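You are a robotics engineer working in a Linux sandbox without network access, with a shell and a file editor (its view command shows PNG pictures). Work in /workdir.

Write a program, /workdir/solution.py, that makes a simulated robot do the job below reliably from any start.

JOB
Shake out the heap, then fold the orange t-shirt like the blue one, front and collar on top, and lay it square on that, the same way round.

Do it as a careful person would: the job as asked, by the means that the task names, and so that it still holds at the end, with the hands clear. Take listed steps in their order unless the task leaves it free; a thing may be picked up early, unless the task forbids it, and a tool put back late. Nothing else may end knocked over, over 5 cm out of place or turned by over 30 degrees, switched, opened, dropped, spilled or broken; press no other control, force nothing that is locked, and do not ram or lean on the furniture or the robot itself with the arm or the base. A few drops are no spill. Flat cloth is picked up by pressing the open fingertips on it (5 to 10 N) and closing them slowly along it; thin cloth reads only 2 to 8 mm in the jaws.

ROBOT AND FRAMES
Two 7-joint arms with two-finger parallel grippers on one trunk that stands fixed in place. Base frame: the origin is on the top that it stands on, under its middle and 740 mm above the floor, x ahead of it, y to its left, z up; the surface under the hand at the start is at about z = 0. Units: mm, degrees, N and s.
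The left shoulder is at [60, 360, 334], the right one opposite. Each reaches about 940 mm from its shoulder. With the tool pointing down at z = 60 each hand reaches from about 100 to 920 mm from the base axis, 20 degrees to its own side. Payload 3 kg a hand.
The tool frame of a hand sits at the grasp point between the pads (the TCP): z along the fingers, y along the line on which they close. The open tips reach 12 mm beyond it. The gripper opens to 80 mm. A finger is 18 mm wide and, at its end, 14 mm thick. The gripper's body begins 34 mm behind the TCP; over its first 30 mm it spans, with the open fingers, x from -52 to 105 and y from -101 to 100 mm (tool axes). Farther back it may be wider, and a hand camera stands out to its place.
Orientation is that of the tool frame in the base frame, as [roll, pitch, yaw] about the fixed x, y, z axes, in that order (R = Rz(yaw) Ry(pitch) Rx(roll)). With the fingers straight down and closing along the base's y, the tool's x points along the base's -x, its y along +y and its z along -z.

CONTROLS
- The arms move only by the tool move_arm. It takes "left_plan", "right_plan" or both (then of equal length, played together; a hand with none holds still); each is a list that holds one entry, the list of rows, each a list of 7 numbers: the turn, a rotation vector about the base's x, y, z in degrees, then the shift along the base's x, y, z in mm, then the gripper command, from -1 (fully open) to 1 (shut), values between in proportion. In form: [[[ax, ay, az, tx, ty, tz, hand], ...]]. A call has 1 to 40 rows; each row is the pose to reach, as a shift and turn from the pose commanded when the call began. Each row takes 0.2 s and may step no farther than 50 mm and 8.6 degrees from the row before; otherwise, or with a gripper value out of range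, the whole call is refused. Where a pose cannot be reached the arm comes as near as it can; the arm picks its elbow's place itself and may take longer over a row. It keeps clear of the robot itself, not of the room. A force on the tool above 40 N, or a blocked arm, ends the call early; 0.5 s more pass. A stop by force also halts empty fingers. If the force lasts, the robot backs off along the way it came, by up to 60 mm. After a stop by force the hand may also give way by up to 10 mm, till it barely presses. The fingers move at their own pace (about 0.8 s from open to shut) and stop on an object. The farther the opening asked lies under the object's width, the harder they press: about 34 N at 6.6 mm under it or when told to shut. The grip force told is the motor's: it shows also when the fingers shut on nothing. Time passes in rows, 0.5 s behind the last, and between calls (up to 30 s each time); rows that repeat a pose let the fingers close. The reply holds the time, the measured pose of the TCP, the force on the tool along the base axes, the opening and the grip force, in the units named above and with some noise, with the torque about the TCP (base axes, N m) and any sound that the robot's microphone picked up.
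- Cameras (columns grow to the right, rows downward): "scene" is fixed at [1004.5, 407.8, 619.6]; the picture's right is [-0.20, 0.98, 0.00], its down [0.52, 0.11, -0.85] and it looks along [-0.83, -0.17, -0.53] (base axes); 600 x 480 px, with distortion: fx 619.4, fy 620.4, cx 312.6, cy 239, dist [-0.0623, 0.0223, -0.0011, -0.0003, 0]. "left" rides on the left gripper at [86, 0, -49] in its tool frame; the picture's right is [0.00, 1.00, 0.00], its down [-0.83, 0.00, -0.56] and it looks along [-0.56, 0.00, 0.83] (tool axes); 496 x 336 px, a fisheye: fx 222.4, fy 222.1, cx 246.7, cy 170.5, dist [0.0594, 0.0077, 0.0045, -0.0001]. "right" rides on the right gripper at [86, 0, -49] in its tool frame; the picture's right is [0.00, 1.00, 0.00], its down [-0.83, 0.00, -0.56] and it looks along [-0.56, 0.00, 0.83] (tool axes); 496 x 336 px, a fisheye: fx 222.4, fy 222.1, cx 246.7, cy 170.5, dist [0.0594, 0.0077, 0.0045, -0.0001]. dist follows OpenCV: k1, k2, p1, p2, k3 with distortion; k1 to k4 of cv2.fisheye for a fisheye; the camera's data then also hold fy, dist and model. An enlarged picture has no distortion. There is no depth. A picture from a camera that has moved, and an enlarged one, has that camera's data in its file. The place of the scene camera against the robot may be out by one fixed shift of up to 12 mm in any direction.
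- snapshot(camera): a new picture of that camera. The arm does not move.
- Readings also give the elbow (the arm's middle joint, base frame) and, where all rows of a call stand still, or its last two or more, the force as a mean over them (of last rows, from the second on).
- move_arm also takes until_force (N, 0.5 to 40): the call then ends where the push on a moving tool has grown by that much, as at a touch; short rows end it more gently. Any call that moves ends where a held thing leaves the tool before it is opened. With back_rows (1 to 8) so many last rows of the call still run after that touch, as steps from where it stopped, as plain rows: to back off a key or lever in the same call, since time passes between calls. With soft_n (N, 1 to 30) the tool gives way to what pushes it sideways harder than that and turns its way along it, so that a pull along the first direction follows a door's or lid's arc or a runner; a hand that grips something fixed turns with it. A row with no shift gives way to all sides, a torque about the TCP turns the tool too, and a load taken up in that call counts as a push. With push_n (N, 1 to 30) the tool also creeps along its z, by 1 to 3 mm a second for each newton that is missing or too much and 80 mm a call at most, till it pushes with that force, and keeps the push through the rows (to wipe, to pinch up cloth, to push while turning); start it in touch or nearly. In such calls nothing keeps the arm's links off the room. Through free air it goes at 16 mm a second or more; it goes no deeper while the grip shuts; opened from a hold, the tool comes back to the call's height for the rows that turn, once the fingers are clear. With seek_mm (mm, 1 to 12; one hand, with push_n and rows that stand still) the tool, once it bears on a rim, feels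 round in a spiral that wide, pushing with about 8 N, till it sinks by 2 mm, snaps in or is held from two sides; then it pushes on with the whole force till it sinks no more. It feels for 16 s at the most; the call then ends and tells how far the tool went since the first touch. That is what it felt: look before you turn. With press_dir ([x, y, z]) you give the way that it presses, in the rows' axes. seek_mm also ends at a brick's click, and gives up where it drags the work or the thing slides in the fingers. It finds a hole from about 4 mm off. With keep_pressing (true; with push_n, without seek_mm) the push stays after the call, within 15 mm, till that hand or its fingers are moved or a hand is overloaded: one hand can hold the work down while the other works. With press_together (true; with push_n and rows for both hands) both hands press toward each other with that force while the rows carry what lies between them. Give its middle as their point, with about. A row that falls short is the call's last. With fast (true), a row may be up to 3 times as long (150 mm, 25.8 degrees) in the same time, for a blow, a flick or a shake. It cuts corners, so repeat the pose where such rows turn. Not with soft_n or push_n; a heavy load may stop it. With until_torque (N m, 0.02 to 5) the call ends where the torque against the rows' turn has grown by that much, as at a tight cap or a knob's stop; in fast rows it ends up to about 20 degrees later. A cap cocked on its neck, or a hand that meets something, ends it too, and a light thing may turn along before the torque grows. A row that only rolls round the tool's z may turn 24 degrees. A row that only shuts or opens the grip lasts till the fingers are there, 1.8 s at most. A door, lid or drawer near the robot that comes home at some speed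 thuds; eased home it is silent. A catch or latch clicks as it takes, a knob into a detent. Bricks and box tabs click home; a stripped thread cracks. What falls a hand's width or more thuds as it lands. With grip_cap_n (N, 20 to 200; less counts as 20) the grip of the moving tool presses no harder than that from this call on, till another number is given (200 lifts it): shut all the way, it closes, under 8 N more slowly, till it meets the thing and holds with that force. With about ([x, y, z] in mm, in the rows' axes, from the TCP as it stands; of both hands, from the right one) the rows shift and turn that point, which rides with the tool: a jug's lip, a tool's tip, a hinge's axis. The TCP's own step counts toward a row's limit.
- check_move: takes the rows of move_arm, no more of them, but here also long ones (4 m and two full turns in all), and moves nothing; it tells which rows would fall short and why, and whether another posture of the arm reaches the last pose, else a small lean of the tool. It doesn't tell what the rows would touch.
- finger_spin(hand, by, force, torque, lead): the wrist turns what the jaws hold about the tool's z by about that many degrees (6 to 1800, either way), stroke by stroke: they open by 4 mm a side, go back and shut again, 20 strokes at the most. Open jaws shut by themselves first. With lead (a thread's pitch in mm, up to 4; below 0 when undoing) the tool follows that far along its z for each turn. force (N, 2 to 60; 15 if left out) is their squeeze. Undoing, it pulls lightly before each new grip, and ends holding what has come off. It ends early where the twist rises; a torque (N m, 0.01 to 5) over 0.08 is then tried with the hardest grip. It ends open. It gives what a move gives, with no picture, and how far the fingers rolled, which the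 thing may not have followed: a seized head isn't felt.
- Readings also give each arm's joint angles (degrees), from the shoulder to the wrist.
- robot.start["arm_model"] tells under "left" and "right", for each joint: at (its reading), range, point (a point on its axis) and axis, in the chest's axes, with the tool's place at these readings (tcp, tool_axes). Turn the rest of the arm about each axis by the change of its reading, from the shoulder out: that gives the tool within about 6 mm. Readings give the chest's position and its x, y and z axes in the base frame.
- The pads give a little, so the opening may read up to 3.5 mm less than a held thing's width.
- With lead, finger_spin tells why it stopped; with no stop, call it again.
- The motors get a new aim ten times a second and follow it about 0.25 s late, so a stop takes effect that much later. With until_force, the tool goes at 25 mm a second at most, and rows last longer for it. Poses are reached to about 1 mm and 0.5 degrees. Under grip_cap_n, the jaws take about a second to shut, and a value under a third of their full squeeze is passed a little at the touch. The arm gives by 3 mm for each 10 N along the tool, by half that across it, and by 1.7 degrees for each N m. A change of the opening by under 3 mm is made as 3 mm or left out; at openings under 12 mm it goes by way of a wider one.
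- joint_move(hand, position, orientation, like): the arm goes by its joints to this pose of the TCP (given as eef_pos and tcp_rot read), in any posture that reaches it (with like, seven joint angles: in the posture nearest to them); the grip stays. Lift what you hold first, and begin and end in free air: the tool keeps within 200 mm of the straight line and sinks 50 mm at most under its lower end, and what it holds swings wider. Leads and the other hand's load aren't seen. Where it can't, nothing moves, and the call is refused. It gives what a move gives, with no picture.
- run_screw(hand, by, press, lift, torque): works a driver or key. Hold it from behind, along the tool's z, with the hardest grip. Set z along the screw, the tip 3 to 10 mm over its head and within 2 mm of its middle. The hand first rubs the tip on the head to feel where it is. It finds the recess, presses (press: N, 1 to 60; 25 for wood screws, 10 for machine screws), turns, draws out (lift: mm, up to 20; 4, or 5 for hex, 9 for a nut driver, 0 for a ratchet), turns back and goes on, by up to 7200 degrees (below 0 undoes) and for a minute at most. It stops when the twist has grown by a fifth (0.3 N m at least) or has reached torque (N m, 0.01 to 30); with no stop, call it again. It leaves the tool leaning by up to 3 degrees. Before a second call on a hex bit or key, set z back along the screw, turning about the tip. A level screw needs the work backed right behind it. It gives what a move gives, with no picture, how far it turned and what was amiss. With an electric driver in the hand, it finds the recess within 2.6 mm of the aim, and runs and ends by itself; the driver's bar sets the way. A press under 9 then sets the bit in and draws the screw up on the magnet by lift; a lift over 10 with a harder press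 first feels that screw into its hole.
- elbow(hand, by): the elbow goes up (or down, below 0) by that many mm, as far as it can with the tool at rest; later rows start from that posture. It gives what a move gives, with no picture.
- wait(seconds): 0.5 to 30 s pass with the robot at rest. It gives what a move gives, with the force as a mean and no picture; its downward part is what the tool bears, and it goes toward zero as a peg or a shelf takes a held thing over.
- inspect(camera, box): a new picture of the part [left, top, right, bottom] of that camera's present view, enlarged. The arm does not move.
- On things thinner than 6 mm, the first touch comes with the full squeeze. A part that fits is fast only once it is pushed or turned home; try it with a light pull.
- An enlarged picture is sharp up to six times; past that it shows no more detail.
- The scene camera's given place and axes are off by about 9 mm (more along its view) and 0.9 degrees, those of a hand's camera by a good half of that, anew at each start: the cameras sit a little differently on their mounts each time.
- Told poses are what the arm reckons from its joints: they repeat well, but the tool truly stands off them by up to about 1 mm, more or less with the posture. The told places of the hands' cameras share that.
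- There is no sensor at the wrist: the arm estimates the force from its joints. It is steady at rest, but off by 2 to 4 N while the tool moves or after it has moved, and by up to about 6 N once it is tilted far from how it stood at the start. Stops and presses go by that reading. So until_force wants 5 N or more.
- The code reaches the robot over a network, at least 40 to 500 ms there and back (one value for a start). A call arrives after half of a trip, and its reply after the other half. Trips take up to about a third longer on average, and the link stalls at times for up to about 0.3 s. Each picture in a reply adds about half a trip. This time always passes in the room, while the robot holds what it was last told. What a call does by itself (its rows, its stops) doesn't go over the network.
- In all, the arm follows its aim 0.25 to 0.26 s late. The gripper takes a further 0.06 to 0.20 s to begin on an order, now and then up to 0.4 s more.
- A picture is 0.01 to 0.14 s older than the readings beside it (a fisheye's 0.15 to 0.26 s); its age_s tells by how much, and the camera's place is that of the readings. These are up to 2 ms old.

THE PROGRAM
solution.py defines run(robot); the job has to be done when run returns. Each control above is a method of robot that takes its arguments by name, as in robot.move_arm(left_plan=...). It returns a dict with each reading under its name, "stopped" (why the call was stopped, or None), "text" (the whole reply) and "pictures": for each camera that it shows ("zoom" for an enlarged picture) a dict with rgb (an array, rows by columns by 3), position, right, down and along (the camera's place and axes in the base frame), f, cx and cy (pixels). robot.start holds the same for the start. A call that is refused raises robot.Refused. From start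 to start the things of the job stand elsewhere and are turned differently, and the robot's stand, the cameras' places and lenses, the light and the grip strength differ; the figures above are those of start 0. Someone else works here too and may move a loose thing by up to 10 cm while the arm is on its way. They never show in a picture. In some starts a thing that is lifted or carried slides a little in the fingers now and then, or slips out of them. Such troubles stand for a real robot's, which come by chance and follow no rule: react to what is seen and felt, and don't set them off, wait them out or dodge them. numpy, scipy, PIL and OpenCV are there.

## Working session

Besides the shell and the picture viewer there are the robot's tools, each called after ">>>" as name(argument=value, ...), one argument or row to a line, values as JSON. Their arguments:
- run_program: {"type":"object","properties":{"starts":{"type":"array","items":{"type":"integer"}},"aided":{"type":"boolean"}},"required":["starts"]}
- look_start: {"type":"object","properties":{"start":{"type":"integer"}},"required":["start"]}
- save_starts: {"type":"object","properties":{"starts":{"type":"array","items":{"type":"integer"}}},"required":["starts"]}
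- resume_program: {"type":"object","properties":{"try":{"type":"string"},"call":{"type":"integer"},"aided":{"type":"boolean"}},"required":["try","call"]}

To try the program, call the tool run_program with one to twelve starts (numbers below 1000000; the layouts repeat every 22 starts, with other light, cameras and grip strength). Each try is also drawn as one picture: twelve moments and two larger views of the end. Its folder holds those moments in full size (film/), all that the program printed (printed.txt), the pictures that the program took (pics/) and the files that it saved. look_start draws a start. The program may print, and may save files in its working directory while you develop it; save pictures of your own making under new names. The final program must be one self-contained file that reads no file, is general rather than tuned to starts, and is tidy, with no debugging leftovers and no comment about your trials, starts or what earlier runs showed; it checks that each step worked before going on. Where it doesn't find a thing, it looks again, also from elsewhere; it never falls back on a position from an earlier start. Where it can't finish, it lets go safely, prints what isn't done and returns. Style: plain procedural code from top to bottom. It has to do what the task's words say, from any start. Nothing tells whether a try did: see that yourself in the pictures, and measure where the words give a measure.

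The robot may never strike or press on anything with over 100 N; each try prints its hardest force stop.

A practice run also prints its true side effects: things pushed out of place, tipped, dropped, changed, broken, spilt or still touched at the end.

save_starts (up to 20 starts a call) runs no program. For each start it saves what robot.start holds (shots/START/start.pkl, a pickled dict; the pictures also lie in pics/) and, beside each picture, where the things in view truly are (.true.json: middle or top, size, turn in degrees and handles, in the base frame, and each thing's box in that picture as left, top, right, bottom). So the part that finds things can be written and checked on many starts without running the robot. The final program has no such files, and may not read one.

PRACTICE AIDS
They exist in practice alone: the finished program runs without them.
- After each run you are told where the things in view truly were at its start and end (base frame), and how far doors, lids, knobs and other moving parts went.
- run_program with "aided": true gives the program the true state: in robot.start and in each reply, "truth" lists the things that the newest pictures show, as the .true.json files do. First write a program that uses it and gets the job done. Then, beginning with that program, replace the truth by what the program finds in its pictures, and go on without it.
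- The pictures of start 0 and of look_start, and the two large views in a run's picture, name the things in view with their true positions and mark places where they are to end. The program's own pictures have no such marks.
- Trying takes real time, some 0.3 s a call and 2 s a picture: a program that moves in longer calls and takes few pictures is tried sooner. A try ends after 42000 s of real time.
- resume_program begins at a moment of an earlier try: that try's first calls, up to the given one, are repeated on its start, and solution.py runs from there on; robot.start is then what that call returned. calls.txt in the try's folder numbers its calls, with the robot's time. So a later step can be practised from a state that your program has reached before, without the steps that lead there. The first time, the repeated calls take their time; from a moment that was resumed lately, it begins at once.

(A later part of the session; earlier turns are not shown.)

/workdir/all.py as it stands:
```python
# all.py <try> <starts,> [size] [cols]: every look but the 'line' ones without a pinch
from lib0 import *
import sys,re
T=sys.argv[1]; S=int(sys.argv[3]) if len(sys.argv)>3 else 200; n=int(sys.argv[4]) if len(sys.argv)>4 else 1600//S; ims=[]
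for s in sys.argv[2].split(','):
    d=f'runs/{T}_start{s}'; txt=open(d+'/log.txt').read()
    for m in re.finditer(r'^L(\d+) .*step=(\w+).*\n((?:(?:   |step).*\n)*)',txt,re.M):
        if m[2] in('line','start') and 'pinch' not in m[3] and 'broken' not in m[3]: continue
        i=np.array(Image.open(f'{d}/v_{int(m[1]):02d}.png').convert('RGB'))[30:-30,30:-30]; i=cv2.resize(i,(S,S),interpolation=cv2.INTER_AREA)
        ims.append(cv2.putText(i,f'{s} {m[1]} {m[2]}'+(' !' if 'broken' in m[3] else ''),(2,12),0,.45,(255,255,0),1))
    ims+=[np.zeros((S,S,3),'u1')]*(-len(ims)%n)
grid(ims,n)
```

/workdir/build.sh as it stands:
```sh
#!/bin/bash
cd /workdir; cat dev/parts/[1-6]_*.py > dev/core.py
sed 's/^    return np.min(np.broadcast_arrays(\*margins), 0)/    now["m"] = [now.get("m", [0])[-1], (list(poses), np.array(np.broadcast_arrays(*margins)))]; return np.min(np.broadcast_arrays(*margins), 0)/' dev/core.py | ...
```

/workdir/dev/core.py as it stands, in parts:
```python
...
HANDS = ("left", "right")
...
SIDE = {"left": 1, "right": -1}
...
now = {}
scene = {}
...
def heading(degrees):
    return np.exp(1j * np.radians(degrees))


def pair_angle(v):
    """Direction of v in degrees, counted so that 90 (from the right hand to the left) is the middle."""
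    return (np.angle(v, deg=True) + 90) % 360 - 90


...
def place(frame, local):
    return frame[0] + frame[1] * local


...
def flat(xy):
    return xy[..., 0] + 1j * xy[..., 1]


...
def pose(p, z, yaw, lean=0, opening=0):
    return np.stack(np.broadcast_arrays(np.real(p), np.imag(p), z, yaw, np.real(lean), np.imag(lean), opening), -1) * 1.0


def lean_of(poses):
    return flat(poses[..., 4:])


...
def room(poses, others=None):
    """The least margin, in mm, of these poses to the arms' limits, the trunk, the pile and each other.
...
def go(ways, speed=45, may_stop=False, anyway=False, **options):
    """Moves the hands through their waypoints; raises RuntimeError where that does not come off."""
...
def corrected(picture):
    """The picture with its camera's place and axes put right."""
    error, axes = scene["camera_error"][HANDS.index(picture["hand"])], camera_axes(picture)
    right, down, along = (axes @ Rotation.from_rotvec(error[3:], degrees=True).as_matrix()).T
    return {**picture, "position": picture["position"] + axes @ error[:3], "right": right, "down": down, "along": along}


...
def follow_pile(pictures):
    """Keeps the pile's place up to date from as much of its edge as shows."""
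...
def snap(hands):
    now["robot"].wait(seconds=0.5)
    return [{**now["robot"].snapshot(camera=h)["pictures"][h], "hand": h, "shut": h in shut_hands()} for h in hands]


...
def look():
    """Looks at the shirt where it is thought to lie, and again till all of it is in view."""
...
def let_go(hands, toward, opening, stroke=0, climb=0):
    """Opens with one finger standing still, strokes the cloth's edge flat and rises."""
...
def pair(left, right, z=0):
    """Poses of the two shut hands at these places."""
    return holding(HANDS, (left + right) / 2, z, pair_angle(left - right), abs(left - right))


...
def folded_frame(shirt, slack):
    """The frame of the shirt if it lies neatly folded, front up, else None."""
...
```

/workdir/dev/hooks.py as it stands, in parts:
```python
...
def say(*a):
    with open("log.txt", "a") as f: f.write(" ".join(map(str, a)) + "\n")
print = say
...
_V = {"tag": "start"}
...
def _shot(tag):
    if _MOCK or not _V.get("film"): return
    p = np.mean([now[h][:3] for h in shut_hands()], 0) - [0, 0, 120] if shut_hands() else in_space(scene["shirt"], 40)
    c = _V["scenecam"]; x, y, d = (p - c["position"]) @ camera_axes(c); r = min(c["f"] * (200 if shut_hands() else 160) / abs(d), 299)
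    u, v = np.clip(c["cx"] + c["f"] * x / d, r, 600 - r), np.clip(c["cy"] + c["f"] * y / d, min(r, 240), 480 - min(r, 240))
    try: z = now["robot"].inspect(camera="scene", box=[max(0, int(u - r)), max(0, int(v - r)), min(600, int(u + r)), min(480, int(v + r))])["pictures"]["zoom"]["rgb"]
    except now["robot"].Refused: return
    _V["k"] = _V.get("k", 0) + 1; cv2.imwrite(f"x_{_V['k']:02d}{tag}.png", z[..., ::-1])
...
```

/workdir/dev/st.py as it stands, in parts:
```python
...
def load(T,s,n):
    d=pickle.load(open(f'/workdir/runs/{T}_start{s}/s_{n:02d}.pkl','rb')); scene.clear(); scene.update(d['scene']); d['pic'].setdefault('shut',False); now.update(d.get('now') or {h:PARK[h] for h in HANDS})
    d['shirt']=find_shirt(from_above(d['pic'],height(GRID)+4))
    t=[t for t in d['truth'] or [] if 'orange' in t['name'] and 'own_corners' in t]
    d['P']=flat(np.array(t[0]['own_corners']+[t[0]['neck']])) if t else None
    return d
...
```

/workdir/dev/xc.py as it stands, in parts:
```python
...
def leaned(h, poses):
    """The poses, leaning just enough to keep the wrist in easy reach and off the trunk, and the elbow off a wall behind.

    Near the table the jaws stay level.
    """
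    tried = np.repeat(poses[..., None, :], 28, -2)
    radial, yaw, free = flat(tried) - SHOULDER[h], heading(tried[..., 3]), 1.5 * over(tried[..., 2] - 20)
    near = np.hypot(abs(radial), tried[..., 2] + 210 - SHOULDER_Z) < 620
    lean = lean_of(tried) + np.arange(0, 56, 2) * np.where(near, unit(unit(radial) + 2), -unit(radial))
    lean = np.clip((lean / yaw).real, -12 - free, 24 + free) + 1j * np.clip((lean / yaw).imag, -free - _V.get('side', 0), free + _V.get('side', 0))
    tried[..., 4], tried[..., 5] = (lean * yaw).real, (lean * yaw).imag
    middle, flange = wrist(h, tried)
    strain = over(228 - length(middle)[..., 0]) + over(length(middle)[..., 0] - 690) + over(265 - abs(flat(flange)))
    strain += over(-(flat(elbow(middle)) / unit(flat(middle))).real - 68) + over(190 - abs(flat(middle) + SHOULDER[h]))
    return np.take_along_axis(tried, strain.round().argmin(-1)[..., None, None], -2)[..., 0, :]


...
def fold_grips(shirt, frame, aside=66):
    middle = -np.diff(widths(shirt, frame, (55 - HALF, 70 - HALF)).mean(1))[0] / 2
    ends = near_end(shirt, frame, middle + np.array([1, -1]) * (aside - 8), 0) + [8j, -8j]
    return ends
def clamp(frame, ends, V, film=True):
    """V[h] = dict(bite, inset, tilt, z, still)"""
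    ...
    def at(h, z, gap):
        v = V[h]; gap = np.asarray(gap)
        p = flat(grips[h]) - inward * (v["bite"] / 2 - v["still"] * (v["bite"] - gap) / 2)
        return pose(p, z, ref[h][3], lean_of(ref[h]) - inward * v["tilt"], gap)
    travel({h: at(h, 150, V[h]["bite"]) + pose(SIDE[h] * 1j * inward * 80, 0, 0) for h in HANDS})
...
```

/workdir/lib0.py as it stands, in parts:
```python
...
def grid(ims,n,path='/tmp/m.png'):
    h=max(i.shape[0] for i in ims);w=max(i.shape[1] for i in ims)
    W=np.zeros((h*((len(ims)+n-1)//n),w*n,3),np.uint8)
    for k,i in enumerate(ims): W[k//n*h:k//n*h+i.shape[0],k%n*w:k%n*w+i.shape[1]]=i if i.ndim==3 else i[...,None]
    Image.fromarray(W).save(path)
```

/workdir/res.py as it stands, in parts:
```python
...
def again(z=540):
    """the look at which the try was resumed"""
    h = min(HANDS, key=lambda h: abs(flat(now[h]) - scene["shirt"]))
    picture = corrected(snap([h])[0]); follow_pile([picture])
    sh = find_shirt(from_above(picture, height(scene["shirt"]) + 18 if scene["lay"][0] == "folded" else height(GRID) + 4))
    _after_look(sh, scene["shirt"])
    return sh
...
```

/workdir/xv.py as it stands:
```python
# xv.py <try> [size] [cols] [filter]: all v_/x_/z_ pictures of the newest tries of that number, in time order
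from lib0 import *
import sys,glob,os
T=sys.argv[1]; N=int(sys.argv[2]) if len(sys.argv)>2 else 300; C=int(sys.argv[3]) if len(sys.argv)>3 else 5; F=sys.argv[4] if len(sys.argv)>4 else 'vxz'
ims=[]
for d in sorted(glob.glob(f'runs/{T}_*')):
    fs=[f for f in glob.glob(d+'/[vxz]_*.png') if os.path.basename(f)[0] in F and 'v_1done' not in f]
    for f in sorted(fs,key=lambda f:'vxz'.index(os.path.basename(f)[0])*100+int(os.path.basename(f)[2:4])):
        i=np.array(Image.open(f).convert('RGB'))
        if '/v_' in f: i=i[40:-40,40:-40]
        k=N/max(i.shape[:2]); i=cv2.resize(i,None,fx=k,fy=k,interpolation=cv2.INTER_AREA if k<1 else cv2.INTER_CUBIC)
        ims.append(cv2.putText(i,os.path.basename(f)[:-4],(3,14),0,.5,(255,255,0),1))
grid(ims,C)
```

View /tmp/m.png

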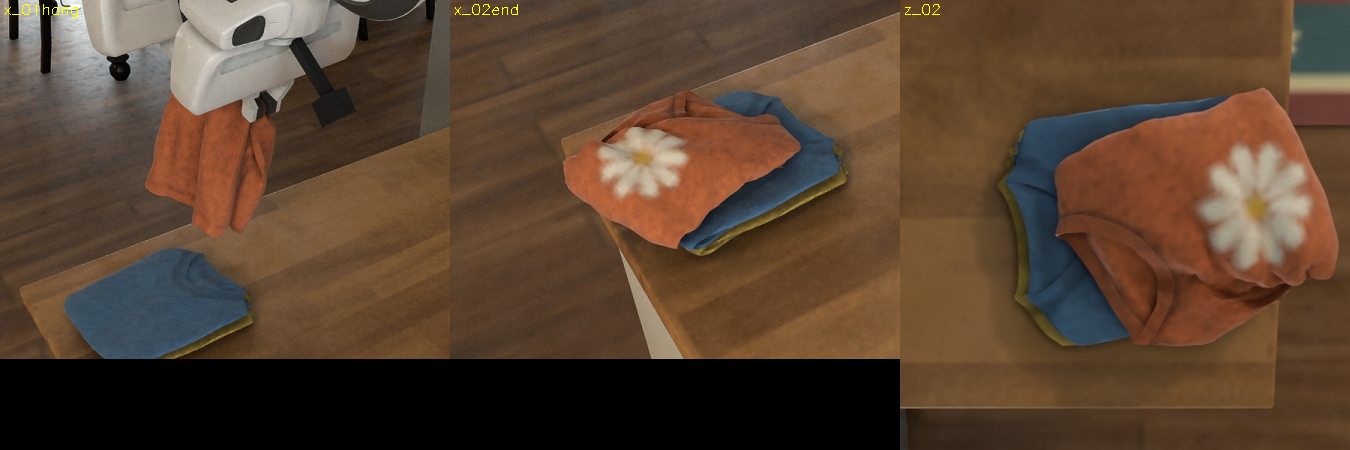

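```bash
cd /workdir && cat >> dev/xc.py <<'E'
def carried(middle, z, angle, wider=3):
    """the two hands as they stand to each other, moved as one"""
    between = flat(now["left"] - now["right"]); was = now["left"][3] + 180
    out = {}
    for h in HANDS:
        turn = heading(angle - was); yaw = heading(now[h][3])
        roll = (lean_of(now[h]) / yaw).real * yaw
        out[h] = pose(middle + SIDE[h] * heading(angle) * (abs(between) + wider) / 2, z, now[h][3] + angle - was, roll * turn)
    return out
def flip2(size, frame, stroke=8, climb=15, ahead=10, shots=False):
    scene["lay"] = None, None; _V["tag"] = "folded"; hang = size - 18
    start = np.mean([flat(now[h]) for h in HANDS]); was = now["left"][3] + 180
    def way():
        o, u = scene["pile"]
        along = size / 2 + ahead - (size + ahead - 22) * np.array([0, 0, 0.32, 0.64, 0.9, 1])
        z = scene["pile_top"] + hang * np.array([1, 0.85, 0.76, 0.56, 0.28, 0]) + [40, 0, 0, 0, 0, 27]
        return o + u * along, z, pair_angle(u / 1j)
    m, z, a = way()
    go(carried(np.r_[start, start + 22 * frame[1], (start + 22 * frame[1] + m[0]) / 2, m[0]], np.r_[70, 140, z[0] - 10, z[0]], np.r_[was, was, was, a]), anyway=True)
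    follow_pile([corrected(p) for p in snap(HANDS)]); _shot("hang")
    scene["shirt"] = scene["pile"][0]
    W = carried(*way(), 0); say("room", room(W).round())
    if shots:
        go({h: w[:4] for h, w in W.items()}); _shot("mid")
    go({h: w[4 * shots:] for h, w in W.items()})
    if shots: _shot("down")
    let_go(HANDS, -scene["pile"][1], 30, stroke, climb)
    scene["lay"] = "folded", None
    folded_frame(look(), 0); _shot("end")
E
cat > /tmp/x.py <<'E'
def experiment():
    sh = again(); frame = scene["lay"][1]; ends = fold_grips(sh, frame); say(ends)
    v = dict(bite=46, inset=38, tilt=7, z=18, still=1, dz=-1.5)
    clamp(frame, ends, dict(left=v, right=v), False)
    flip2(10 - ends.real.mean(), frame, shots=True)
E
python3 res.py 062:1218:10 -- dev/xc.py /tmp/x.py
```

```text
1372 dev/core.py
062_start1218 call 123
```

>>> resume_program(
  try="062_start1218",
  call=123,
  aided=true,
)

```text
start 1218: the program ran to its end; ended at 300 s after 16 calls; force stops 0; side effects: toddler tee is still touched; picture: runs/065_start1218/film.png
truly, at the start (base frame, mm): orange t-shirt middle [369.0, 369.0, 33.0], its own corners (two of the hem, then the upper outer ends) [[306.0, 287.0, 3.0], [384.0, 330.0, 1.0], [466.0, 344.0, 4.0], [289.0, 429.0, 1.0]], the middle of its top edge [426.0, 453.0, 11.0], 23% lying open; folded blue t-shirt middle [547.0, 167.0, 30.0], turned 141.0 degrees; folded yellow t-shirt middle [549.0, 157.0, 10.0], turned 138.0 degrees
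truly, at the end (base frame, mm): orange t-shirt middle [534.0, 155.0, 81.0], its own corners (two of the hem, then the upper outer ends) [[525.0, 105.0, 42.0], [484.0, 136.0, 42.0], [528.0, 143.0, 64.0], [528.0, 179.0, 64.0]], the middle of its top edge [499.0, 110.0, 42.0], 17% lying open; folded blue t-shirt middle [554.0, 172.0, 30.0], turned 142.0 degrees; folded yellow t-shirt middle [557.0, 162.0, 10.0], turned 139.0 degrees
```

```bash
cd /workdir; cat runs/065_*/log.txt | cut -c1-280 | tail -n +4; python3 xv.py 065 330 5 xz
```

```text
[-175.+67.j -166.-65.j]
   wrist off left [358.0, 165.0, 18.0, -61.0, -6.0, -3.0, 46.0] [32.3, 20.0, -8.6, 154.9, -67.4, 2.7, 30.8]
left {'bite': 46, 'inset': 38, 'tilt': 7, 'z': 18, 'still': 1, 'dz': -1.5} [z17.9 F1 [z17.2 F3 5.9
right {'bite': 46, 'inset': 38, 'tilt': 7, 'z': 18, 'still': 1, 'dz': -1.5} [z18.6 F4 [z18.2 F8 6.3
   TEXT  arm can: row 10 (row 10: the arm would meet the other arm; short by 6.0 mm and 3.0 degrees) right_eef_pos: [536.9, 48.5, 242.3] right_tcp_rot: [-180.0, 10.2, -38.7] right_wrist_force: [-2.1, 1.7, -1.8] right_torque: [-0.23, -0.13, -0.11] right_opening: 4.8 ri
   hang [[[-31, 23, 79], [-21, -24, 69], [-2, 5, 153], [-9, -17, 170], [-2, 3, 58], [-8, 0, 166]]]
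   pile (550,173)@-129 [([554.0, 172.0, 30.0], 142.0), ([557.0, 162.0, 10.0], 139.0)]
room [-16. -18. -16. -15. -11. -17.]
   NOROOM arms -17 row 2/3 ['run', 'experiment', 'flip2']
Traceback (most recent call last):
  File "solution.py", line 1543, in run
    experiment()
    ~~~~~~~~~~^^
  File "solution.py", line 1646, in experiment
    flip2(10 - ends.real.mean(), frame, shots=True)
    ~~~~~^^^^^^^^^^^^^^^^^^^^^^^^^^^^^^^^^^^^^^^^^^
  File "solution.py", line 1637, in flip2
    go({h: w[4 * shots:] for h, w in W.items()})
    ~~^^^^^^^^^^^^^^^^^^^^^^^^^^^^^^^^^^^^^^^^^^
  File "solution.py", line 1529, in go
    try: return _go(*a, **k)
                ~~~^^^^^^^^^
  File "solution.py", line 1390, in g
    r = f(*a, **k)
  File "solution.py", line 257, in go
    raise RuntimeError("no room for the move")
RuntimeError: no room for the move

end t=299 c=16 real=249
```

View /tmp/m.png

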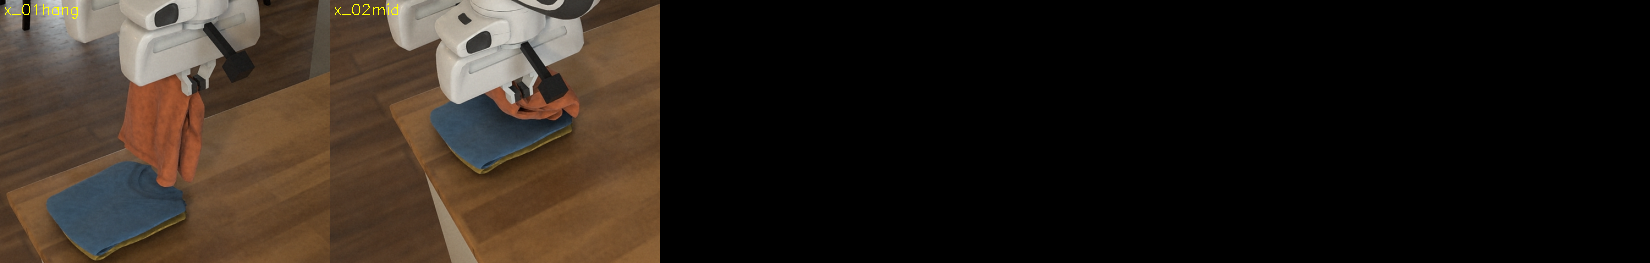

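```bash
cd /workdir; sed -i 's/return pose(p, z, ref\[h\]\[3\], lean_of(ref\[h\]) - inward \* v\["tilt"\], gap)/return pose(p, z, ref[h][3], (v["roll"] * heading(ref[h][3]) if "roll" in v else lean_of(ref[h])) - inward * v["tilt"], gap)/' dev/xc.py
python3 - <<'E'
exec(open('/workdir/dev/st.py').read())
d=load('062',1218,10); fr=scene['lay'][1]
g=pair(*place(fr,np.array([-135+66j,-135-66j]))); print(g, {h:(lean_of(p)/heading(p[3])) for h,p in g.items()})
E
```

```text
{'left': array([380.70533257, 176.69260875,  22.        , -60.7548358 ,
        -0.        ,   0.        ,   0.        ]), 'right': array([445.19361584,  61.51769255,  22.        , 119.2451642 ,
         4.88547601,  -8.72537244,   0.        ])} {'left': np.complex128(-0+0j), 'right': np.complex128(-10-7.749687504346813e-16j)}
```

```bash
cd /workdir && sed -i 's/v\["roll"\] \* heading/-v["roll"] * heading/; s/-12 - free, 24 + free/-18 - free, 24 + free/; s/go({h: w\[4 \* shots:\] for h, w in W.items()})/go({h: w[4 * shots:] for h, w in W.items()}, anyway=True)/; s/go({h: w\[:4\] for h, w in W.items()})/go({h: w[:4] for h, w in W.items()}, anyway=True)/' dev/xc.py
cat > /tmp/x.py <<'E'
def experiment():
    sh = again(); frame = scene["lay"][1]; ends = fold_grips(sh, frame, 69); say(ends)
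    v = dict(bite=46, inset=38, tilt=6, z=18.5, still=1, dz=-1.5)
    clamp(frame, ends, dict(left={**v, "roll": 2, "z": 18}, right={**v, "roll": 16}), False)
    flip2(10 - ends.real.mean(), frame, shots=True)
E
python3 res.py 062:1218:10 -- dev/xc.py /tmp/x.py
```

```text
1372 dev/core.py
062_start1218 call 123
```

>>> resume_program(
  try="062_start1218",
  call=123,
  aided=true,
)

```text
start 1218: the program ran to its end; ended at 310 s after 25 calls; force stops 0; side effects: none; picture: runs/066_start1218/film.png
truly, at the start (base frame, mm): orange t-shirt middle [369.0, 369.0, 33.0], its own corners (two of the hem, then the upper outer ends) [[306.0, 287.0, 3.0], [384.0, 330.0, 1.0], [466.0, 344.0, 4.0], [289.0, 429.0, 1.0]], the middle of its top edge [426.0, 453.0, 11.0], 23% lying open; folded blue t-shirt middle [547.0, 167.0, 30.0], turned 141.0 degrees; folded yellow t-shirt middle [549.0, 157.0, 10.0], turned 138.0 degrees
truly, at the end (base frame, mm): orange t-shirt middle [558.0, 181.0, 57.0], its own corners (two of the hem, then the upper outer ends) [[538.0, 109.0, 45.0], [488.0, 147.0, 51.0], [543.0, 150.0, 60.0], [526.0, 175.0, 51.0]], the middle of its top edge [488.0, 108.0, 42.0], 26% lying open; folded blue t-shirt middle [554.0, 172.0, 30.0], turned 141.0 degrees
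```

```bash
cd /workdir; cat runs/066_*/log.txt | cut -c1-280 | tail -n +4; python3 xv.py 066 400 3 xz
```

```text
[-174.+70.j -165.-68.j]
   wrist off left [358.0, 168.0, 18.0, -61.0, -6.0, -1.0, 46.0] [36.2, 20.8, -14.2, 155.4, -67.6, -1.7, 30.3]
left {'bite': 46, 'inset': 38, 'tilt': 6, 'z': 18, 'still': 1, 'dz': -1.5, 'roll': 2} [z18.4 F2 [z17.0 F1 4.8
right {'bite': 46, 'inset': 38, 'tilt': 6, 'z': 18.5, 'still': 1, 'dz': -1.5, 'roll': 16} [z19.6 F2 [z17.9 F2 4.8
   hang [[[-28, 28, 78], [-25, -29, 69], [1, 2, 140], [-13, -20, 156], [10, -10, 51], [-7, 0, 162]]]
   pile (549,174)@-129 [([554.0, 172.0, 30.0], 141.0), ([555.0, 163.0, 10.0], 138.0)]
room [13. 11. 12. 13. 18. 12.]
   release t=299 c=18 l[538, 271, 68, -39, -2, 1] op 4.1 r[647, 181, 68, 141, 5, -17] op 4.4
   blue at (554,172) [141.0]
L2 t=308 c=23 real=269 step=folded mid (550,178) area 30 print 4300 whole True held []
   folded NO size (195,183) fill 0.85 jut [7, 15, 3, 9] at (-5,-1)@-1 7
   true [[[57, 32, 45], [59, -31, 51], [22, 10, 60], [14, -19, 51], [90, -6, 42], [-11, 2, 57]]] [([[-95, 67, 63], [-89, -67, 65], [74, -91, 46], [81, 68, 50]], 83.0, 0.26)] [([554.0, 172.0, 30.0], 141.0)] (549,174)@-129
end t=308 c=25 real=270
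```

View /tmp/m.png

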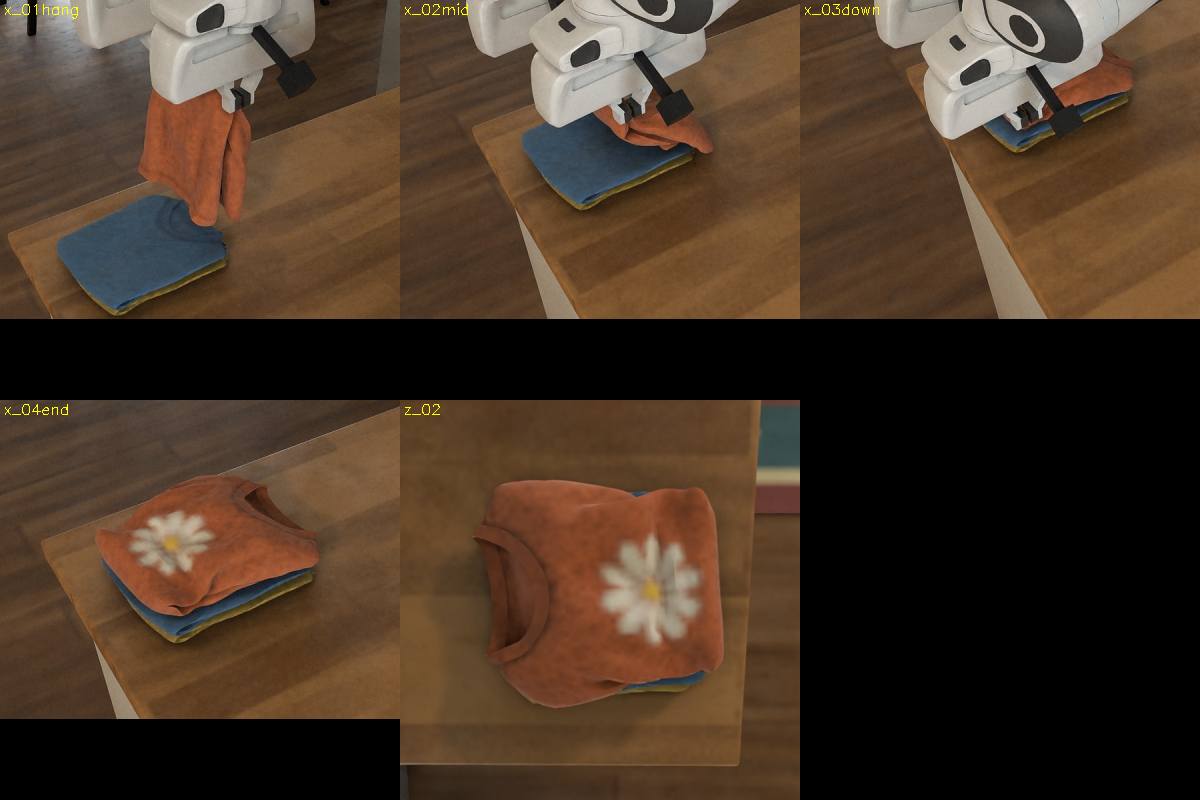

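```bash
cd /workdir; python3 - <<'E'
from lib0 import *
ims=[]
for f in ('1219/z_13','1219/z_14','1222/v_01','1222/v_02','1211/v_06'):
    i=np.array(Image.open(f'runs/062_start{f}.png').convert('RGB')); i=cv2.resize(i,(330,330),interpolation=cv2.INTER_AREA); ims.append(cv2.putText(i,f,(3,14),0,.5,(255,255,0),1))
grid(ims,5)
E
sed -n 19,26p runs/062_start1222/calls.txt; sed -n 58,68p runs/062_start1211/calls.txt; ls runs/062_start1222/film runs/062_start1222 | head -40
```

```text
19 30.8 s snapshot
20 33.8 s joint_move
21 35.1 s move_arm
22 39.2 s move_arm
23 40.2 s wait
24 41.9 s move_arm
25 43.0 s move_arm
26 45.6 s joint_move
58 107.3 s snapshot
59 111.2 s joint_move
60 114.4 s joint_move
61 115.5 s move_arm
62 124.0 s move_arm
63 129.0 s move_arm
64 130.1 s move_arm
65 133.2 s joint_move
66 134.2 s wait
67 134.2 s snapshot
68 138.2 s joint_move
runs/062_start1222:
calls.txt
film
film.png
log.txt
m_04.pkl
m_05.pkl
m_15.pkl
m_16.pkl
pics
printed.txt
s_01.pkl
s_02.pkl
s_03.pkl
s_06.pkl
s_07.pkl
s_08.pkl
s_09.pkl
s_10.pkl
s_11.pkl
s_12.pkl
s_13.pkl
s_14.pkl
solution.py
v_01.png
v_02.png
v_03.png
v_04.png
v_05.png
v_06.png
v_07.png
v_08.png
v_09.png
v_10.png
v_11.png
v_12.png
v_13.png
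v_14.png
v_15.png
v_16.png
```

View /tmp/m.png

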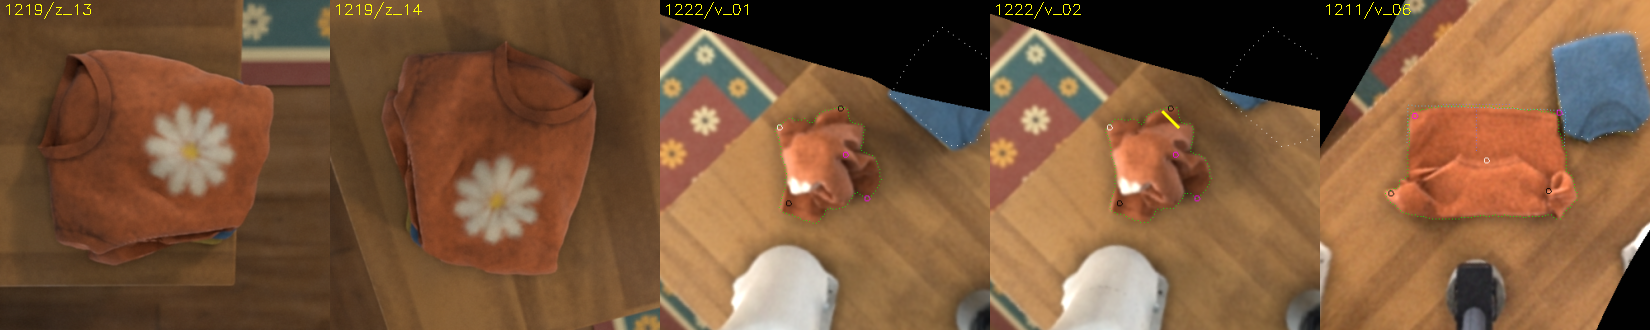

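```bash
cd /workdir && for s in 1212 1213 1217 1219 1220; do echo == $s; grep -E "^survey|pushed t|   pile|blue at|laid hem" runs/062_start$s/log.txt | sed -E 's/\[\[.*//' | cut -c1-150; done; ls runs/062_start1222/film | head; python3 - <<'E'
from lib0 import *
import glob
fs=sorted(glob.glob('runs/062_start1222/film/*'))[:2]
grid([np.array(Image.open(f).convert('RGB').resize((640,480))) for f in fs],2)
E
```

```text
== 1212
survey t=19 c=15 (546.8335918457789-370.2232439618879j) ('(313,-497)@133', 40, [523.0, 257.0, 257.0, 798.0], 
   pile (314,-499)@134 []
   blue at (311,-499) [44.0]
   pushed t=146 c=64 goal (559,-192)@134 thought (559,-192)@134 l[460, 570, 340, -50, 0, 0] op 34.4 r[452, -295, 140, 44, -9, -8] op 79.9
   pile (568,-202)@132 []
   blue at (570,-204) [42.0]
   laid hem (537,162)@30 355 span 256 off pile 262 t=360 c=155 l[283, 163, 142, -60, 6, -1] op 3.0 r[411, -58, 142, 120, 0, 0] op 2.2
   blue at (565,-216) [33.0]
== 1213
survey t=23 c=15 (182.67787468441588+152.19187514344733j) ('(396,13)@-119', 41, [449.0, 257.0, 257.0, 431.0], 
   pile (391,14)@-120 []
   pushed t=51 c=23 goal (480,15)@-120 thought (467,-8)@-120 l[460, 570, 340, -50, 0, 0] op 80.0 r[339, 66, 140, -30, -10, 6] op 80.0
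   pile (467,-8)@-120 []
   pushed t=71 c=31 goal (480,15)@-120 thought (480,15)@-120 l[401, -121, 140, -120, -11, -19] op 80.0 r[460, -571, 340, 50, 0, 0] op 80.0
   pile (475,21)@-119 []
   blue at (477,19) [151.0]
   laid hem (465,15)@0 355 span 256 off pile -73 t=175 c=72 l[245, 143, 183, -90, 12, -3] op 3.4 r[245, -113, 183, 90, 4, 1] op 3.2
   laid hem (465,15)@0 355 span 256 off pile -73 t=312 c=128 l[245, 143, 183, -90, 12, -3] op 3.3 r[245, -113, 183, 90, 4, 1] op 2.0
   pile (479,20)@-119 [([477.0, 19.0, 30.0], 151.0)]
   pile (501,25)@-118 [([500.0, 26.0, 30.0], 152.0), ([494.0, 19.0, 10.0], 151.0)]
   blue at (500,26) [152.0]
== 1217
survey t=18 c=15 (325.9660215526721+254.65196833076755j) ('(433,1)@-136', 42, [549.0, 255.0, 260.0, 480.0], 
   pile (431,6)@-137 []
   pushed t=40 c=23 goal (525,0)@-137 thought (490,-33)@-137 l[389, 76, 140, -47, -8, 9] op 80.2 r[460, -571, 340, 50, 0, 0] op 80.2
   pile (490,-33)@-137 []
   pushed t=53 c=30 goal (525,0)@-137 thought (525,-0)@-137 l[410, -107, 140, -137, -16, -15] op 80.2 r[460, -571, 340, 50, 0, 0] op 80.2
   pile (525,-0)@-137 []
   pile (522,9)@-135 [([525.0, 7.0, 30.0], 134.0), ([521.0, 2.0, 10.0], 133.0)]
   blue at (525,7) [134.0]
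   laid hem (510,0)@0 400 span 256 off pile -78 t=168 c=82 l[290, 128, 184, -90, 0, 0] op 3.0 r[290, -128, 184, 90, 0, 0] op 2.7
== 1219
survey t=19 c=15 (309.16441289159343+284.6557358575614j) ('(420,43)@-153', 41, [547.0, 255.0, 260.0, 431.0], 
   pile (418,47)@-153 []
   pushed t=44 c=23 goal (510,138)@-153 thought (513,130)@-153 l[374, 59, 140, -153, -20, -10] op 80.1 r[460, -570, 340, 50, 0, 0] op 80.1
   pile (513,130)@-153 []
   blue at (519,118) [134.0]
   pile (516,118)@-136 []
   laid hem (498,136)@23 355 span 256 off pile -56 t=157 c=75 l[246, 170, 183, -68, 17, -5] op 3.2 r[344, -67, 183, 112, 0, 0] op 2.6
   pile (522,123)@-136 [([525.0, 122.0, 30.0], 134.0), ([526.0, 115.0, 10.0], 132.0)]
   blue at (525,122) [134.0]
   pushed t=361 c=167 goal (418,47)@-153 thought (418,47)@-153 l[558, 119, 140, 27, 20, 10] op 80.1 r[460, -570, 340, 50, 0, 0] op 30.1
   pile (418,47)@-153 [([423.0, 54.0, 30.0], 117.0)]
   blue at (423,54) [117.0]
== 1220
survey t=19 c=15 (363.2616075339466+433.74780989925534j) ('(580,298)@-96', 38, [723.0, 550.0, 70.0, 698.0], 
   pile (582,300)@-96 []
   pushed t=44 c=23 goal (589,162)@-118 thought (589,162)@-118 l[663, 301, 140, 62, 10, 19] op 80.0 r[460, -570, 340, 50, 0, 0] op 80.0
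   pile (572,182)@-119 []
   blue at (575,177) [151.0]
   pile (571,175)@-119 []
   laid hem (561,-185)@-30 400 span 256 off pile 255 t=145 c=63 l[435, 36, 142, -120, 0, 0] op 2.5 r[307, -186, 142, 60, 4, 1] op 4.3
   pile (538,199)@-107 [([539.0, 197.0, 30.0], 163.0)]
   blue at (539,197) [163.0]
00_0s.png
01_26s.png
02_51s.png
03_76s.png
04_100s.png
05_130s.png
06_157s.png
07_197s.png
08_248s.png
09_307s.png
```

View /tmp/m.png

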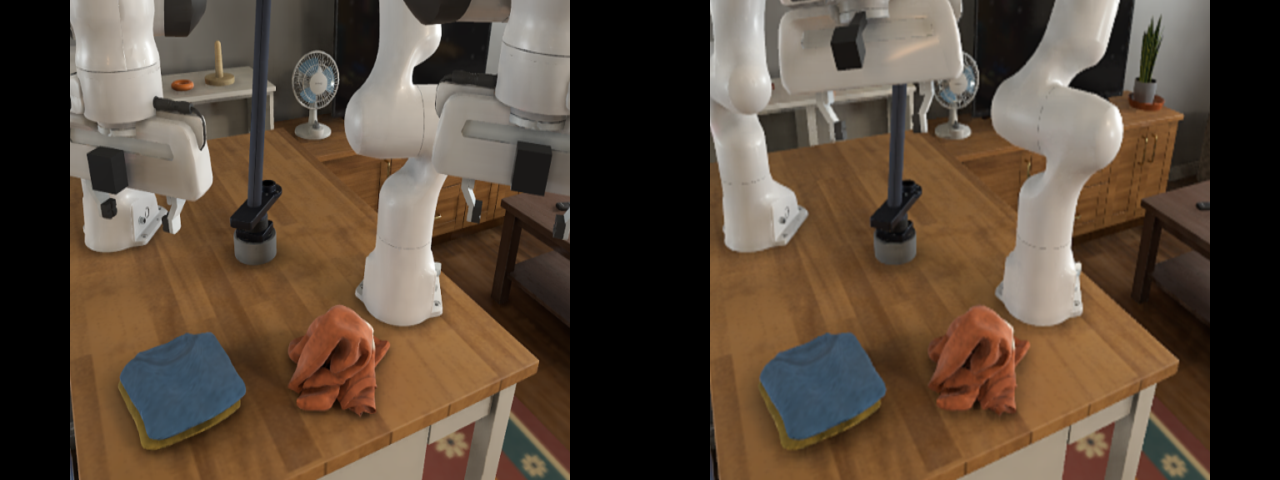

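```bash
cd /workdir && for s in 1210 1212 1213 1214 1215 1217 1218 1219 1220 1223; do echo == $s; awk '/step=hem/{b=""} {b=b"\n"$0} END{print b}' runs/062_start$s/log.txt | grep -E "pinch|recover|broken" | sed -E 's/, /,/g; s/ c=[0-9]+//; s/'"'"'//g' | cut -c1-175; done; python3 all.py 062 1210,1212,1213,1217 160
```

```text
== 1210
   pinch t=346 l[455,165,17,0,20,0] op 2.8 r[214,114,15,180,0,0] op 4.2 [z17.6 F-0 [z17.2 F2 [z15.8 F3 [z15.6 F2
   pinch t=385 r[474,-127,15,180,0,0] op 3.6 l[210,-113,15,0,2,0] op 2.6 [z16.6 F6 [z16.7 F5 [z16.3 F-0 [z15.7 F-0
   pinch t=412 r[207,-55,16,180,0,0] op 3.8 [z17.2 F7 [z17.4 F6
   pinch t=454 l[208,75,15,-90,0,0] op 2.8 r[208,-49,15,90,0,0] op 2.8 [z16.2 F1 [z15.9 F0 [z16.4 F3 [z16.1 F3 [z16.4 F3 [z16.1 F2
step broken off: the right hand holds no cloth
   recover t=503 l[403,62,17,-90,0,8] op 4.2 r[404,-62,18,90,0,-8] op 29.6 [[z18.4 F7,[z18.5 F4,[z16.9 F1,[z15.8 F-0,[z16.3 F-0,[z15.3 F-1,[z16.5 F1,[z14.1 F-0]
step broken off: the right hand holds no cloth
   recover t=557 l[418,65,16,-99,1,9] op 4.4 r[399,-59,18,81,-1,-8] op 30.0 [[z17.5 F4,[z17.7 F7,[z17.7 F-0,[z17.6 F-1,[z16.8 F-0,[z15.8 F-1,[z16.6 F0,[z14.4 F-0]
== 1212
   pinch t=390 l[383,287,17,-152,11,6] op 3.0 r[185,99,16,28,11,6] op 4.1 [z17.8 F2 [z17.5 F1 [z17.7 F2 [z16.8 F2
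   pinch t=419 l[534,-37,15,-152,0,0] op 2.2 r[292,-105,14,28,0,0] op 2.2 [z16.4 F2 [z16.3 F2 [z15.4 F2 [z15.0 F3
   pinch t=448 l[199,48,15,-62,0,0] op 3.0 r[257,-62,15,118,0,0] op 3.0 [z16.3 F5 [z16.0 F5 [z16.2 F4 [z15.5 F3
   pinch t=480 l[397,150,20,-57,0,1] op 7.0 r[464,45,19,123,5,-8] op 2.2 [z20.8 F6 STOP [z20.6 F7 [z20.4 F8 [z20.5 F5
== 1213
   pinch t=351 l[392,167,17,0,20,0] op 3.0 r[147,135,17,0,18,0] op 3.2 [z18.6 F1 [z17.5 F-1 [z18.3 F1 [z17.3 F1
   pinch t=388 l[411,-130,17,0,20,0] op 3.0 r[147,-90,17,180,12,0] op 3.3 [z18.1 F2 [z17.4 F4 [z17.9 F1 [z16.6 F2
   pinch t=427 l[183,76,16,-90,0,0] op 1.9 r[183,-48,15,90,0,0] op 1.6 [z16.8 F5 [z17.1 F3 [z16.3 F3 [z16.1 F1
   pinch t=462 l[360,85,17,-92,0,2] op 3.0 r[356,-38,18,88,0,-6] op 4.8 [z18.2 F8 [z18.6 F7 [z18.9 F6 [z19.4 F3
== 1214
   pinch t=162 l[503,226,16,-164,12,3] op 1.6 r[282,116,15,16,0,0] op 3.7 [z16.7 F0 [z16.6 F1 [z15.8 F1 [z15.3 F1
   pinch t=196 l[576,-56,18,-164,12,3] op 1.8 r[342,-104,14,16,0,0] op 3.7 [z19.3 F3 [z19.4 F2 [z15.7 F3 [z15.0 F4
   pinch t=222 l[287,66,14,-74,0,0] op 2.3 r[322,-53,15,106,0,-2] op 1.8 [z15.7 F-1 [z15.2 F2 [z15.8 F3 [z14.7 F3
   pinch t=250 l[489,122,19,-78,-2,10] op 3.0 r[514,0,16,102,2,-10] op 3.5 [z19.8 F6 [z20.3 F3 [z17.5 F4 [z17.4 F1
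== 1215
   pinch t=194 l[468,145,16,-2,0,0] op 4.4 r[197,125,15,178,5,0] op 4.1 [z16.9 F5 [z17.0 F2 [z16.3 F2 [z16.3 F3
   pinch t=230 r[455,-170,16,178,12,-1] op 3.7 l[188,-97,16,-2,9,0] op 3.7 [z17.6 F-0 [z17.5 F1 [z17.3 F1 [z16.8 F2
   pinch t=270 l[187,75,17,-92,0,0] op 2.3 r[182,-49,15,88,0,0] op 2.3 [z17.9 F8 [z18.0 F5 [z16.6 F2 [z16.4 F2
   pinch t=306 l[389,69,16,-89,0,6] op 4.1 r[390,-55,18,91,0,-7] op 4.4 [z16.8 F3 [z16.1 F3 [z18.8 F5 [z19.0 F7
== 1217
   pinch t=201 l[440,167,18,-3,20,-1] op 3.0 r[187,117,15,177,9,0] op 4.6 [z18.7 F1 [z17.3 F1 [z16.4 F1 [z16.0 F3
   pinch t=235 r[434,-177,16,177,12,-1] op 3.0 l[172,-111,16,-183,12,-1] op 4.2 [z17.6 F2 [z16.5 F1 [z17.1 F1 [z16.4 F1
   pinch t=280 l[187,69,15,-93,0,0] op 3.8 r[181,-54,14,87,0,0] op 1.9 [z16.5 F4 [z16.1 F3 [z16.3 F3 [z15.9 F5 [z15.7 F2 [z15.1 F1 [z16.0 F0 [z15.3 F3
step broken off: stopped in row 3 (right hand): the held thing left the tool; the commanded pose is now the measured one
   recover t=282 l[211,69,88,-93,0,3] op 3.8 r[205,-56,89,87,0,-4] op 0.0 [[z16.5 F4,[z16.1 F3,[z16.3 F3,[z15.9 F5,[z15.7 F2,[z15.1 F1,[z16.0 F0,[z15.3 F3]
   pinch t=326 l[190,78,15,-93,0,0] op 2.7 r[184,-45,14,87,0,0] op 1.9 [z16.6 F4 [z16.7 F2 [z16.4 F3 [z15.8 F2 [z15.8 F4 [z15.6 F4 [z16.0 F2 [z15.5 F3
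step broken off: the right hand holds no cloth
   recover t=330 l[469,55,80,-93,0,10] op 2.7 r[463,-71,80,87,0,-10] op 0.0 [[z16.6 F4,[z16.7 F2,[z16.4 F3,[z15.8 F2,[z15.8 F4,[z15.6 F4,[z16.0 F2,[z15.5 F3]
   pinch t=361 l[348,72,21,-89,0,2] op 3.4 r[351,-52,16,91,0,-4] op 3.8 [z22.2 F4 STOP [z21.6 F6 [z16.9 F5 [z16.7 F4
== 1218
   pinch t=172 l[369,273,17,29,17,10] op 2.2 r[184,121,16,29,9,5] op 3.3 [z18.4 F1 [z17.3 F1 [z17.5 F1 [z17.0 F1
   pinch t=203 l[523,-3,14,-151,0,0] op 2.2 r[294,-80,15,29,0,0] op 2.2 [z15.7 F3 [z15.0 F3 [z15.9 F0 [z15.5 F1
   pinch t=227 r[259,-36,16,29,0,0] op 2.6 [z16.8 F3 [z16.7 F3
   pinch t=257 l[199,70,16,-61,0,0] op 3.3 r[259,-38,14,119,0,0] op 3.0 [z16.7 F4 [z16.5 F4 [z15.6 F4 [z15.7 F3
   pinch t=298 l[384,175,18,-57,0,0] op 4.4 r[452,70,22,123,5,-8] op 2.6 [z20.9 F5 STOP [z19.8 F3 [z19.8 F4 STOP [z18.9 F8 [z23.2 F4 STOP [z22.0 F5
== 1219
   pinch t=187 l[357,252,17,22,19,8] op 2.6 r[157,127,17,22,13,5] op 2.7 [z18.4 F1 [z17.7 F1 [z18.0 F2 [z17.3 F2
   pinch t=218 l[513,-27,15,-158,0,0] op 1.9 r[246,-77,14,22,0,0] op 4.4 [z16.2 F2 [z16.5 F2 [z15.6 F1 [z15.6 F3
   pinch t=239 l[170,69,17,-158,0,0] op 2.6 [z18.3 F8 [z18.3 F3
   pinch t=261 r[237,-27,15,22,0,0] op 2.7 [z15.9 F5 [z15.7 F5
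   pinch t=298 l[167,78,14,-68,0,0] op 3.6 r[214,-36,14,112,0,0] op 3.1 [z16.0 F2 [z15.3 F2 [z16.0 F2 [z14.8 F4 [z15.6 F1 [z14.6 F2
   pinch t=330 l[347,161,19,-64,0,0] op 7.7 r[401,49,20,116,4,-9] op 3.1 [z20.0 F4 STOP [z19.8 F5 [z20.7 F10 [z21.2 F6
== 1220
   pinch t=175 r[555,0,16,150,0,0] op 3.4 l[316,94,14,-30,0,0] op 3.4 [z17.2 F3 [z17.7 F3 [z15.5 F2 [z15.5 F4
   pinch t=207 r[418,-258,16,150,0,0] op 4.3 l[199,-99,16,-30,7,-4] op 4.0 [z17.6 F4 [z18.1 F4 [z17.1 F2 [z16.9 F0
   pinch t=237 l[281,55,15,-120,0,0] op 3.4 r[219,-53,16,60,0,0] op 2.5 [z16.2 F4 [z16.0 F5 [z17.0 F4 [z17.1 F3
   pinch t=285 l[469,-56,18,-121,5,9] op 7.1 r[406,-163,14,59,-1,-1] op 2.2 [z19.0 F7 [z20.1 F5 [z18.7 F8 [z18.4 F2 [z17.9 F7 [z16.3 F1 [z16.3 F1 [z15.5 F4
== 1223
   pinch t=170 l[500,199,15,-1,0,0] op 1.8 r[252,149,14,179,0,0] op 2.0 [z16.2 F4 [z15.5 F4 [z15.3 F1 [z15.2 F3
   pinch t=198 l[492,-120,15,-1,0,0] op 3.5 r[244,-74,14,179,0,0] op 2.5 [z16.3 F5 [z16.5 F6 [z15.6 F2 [z15.2 F4
   pinch t=234 l[245,101,15,-91,0,0] op 2.0 r[242,-23,16,89,0,0] op 3.0 [z16.4 F7 [z16.4 F5 [z17.1 F5 [z16.9 F3
   pinch t=261 l[436,97,16,-87,0,9] op 3.5 r[443,-28,17,93,1,-10] op 4.0 [z16.9 F4 [z15.5 F3 [z18.2 F0 [z17.8 F1
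```

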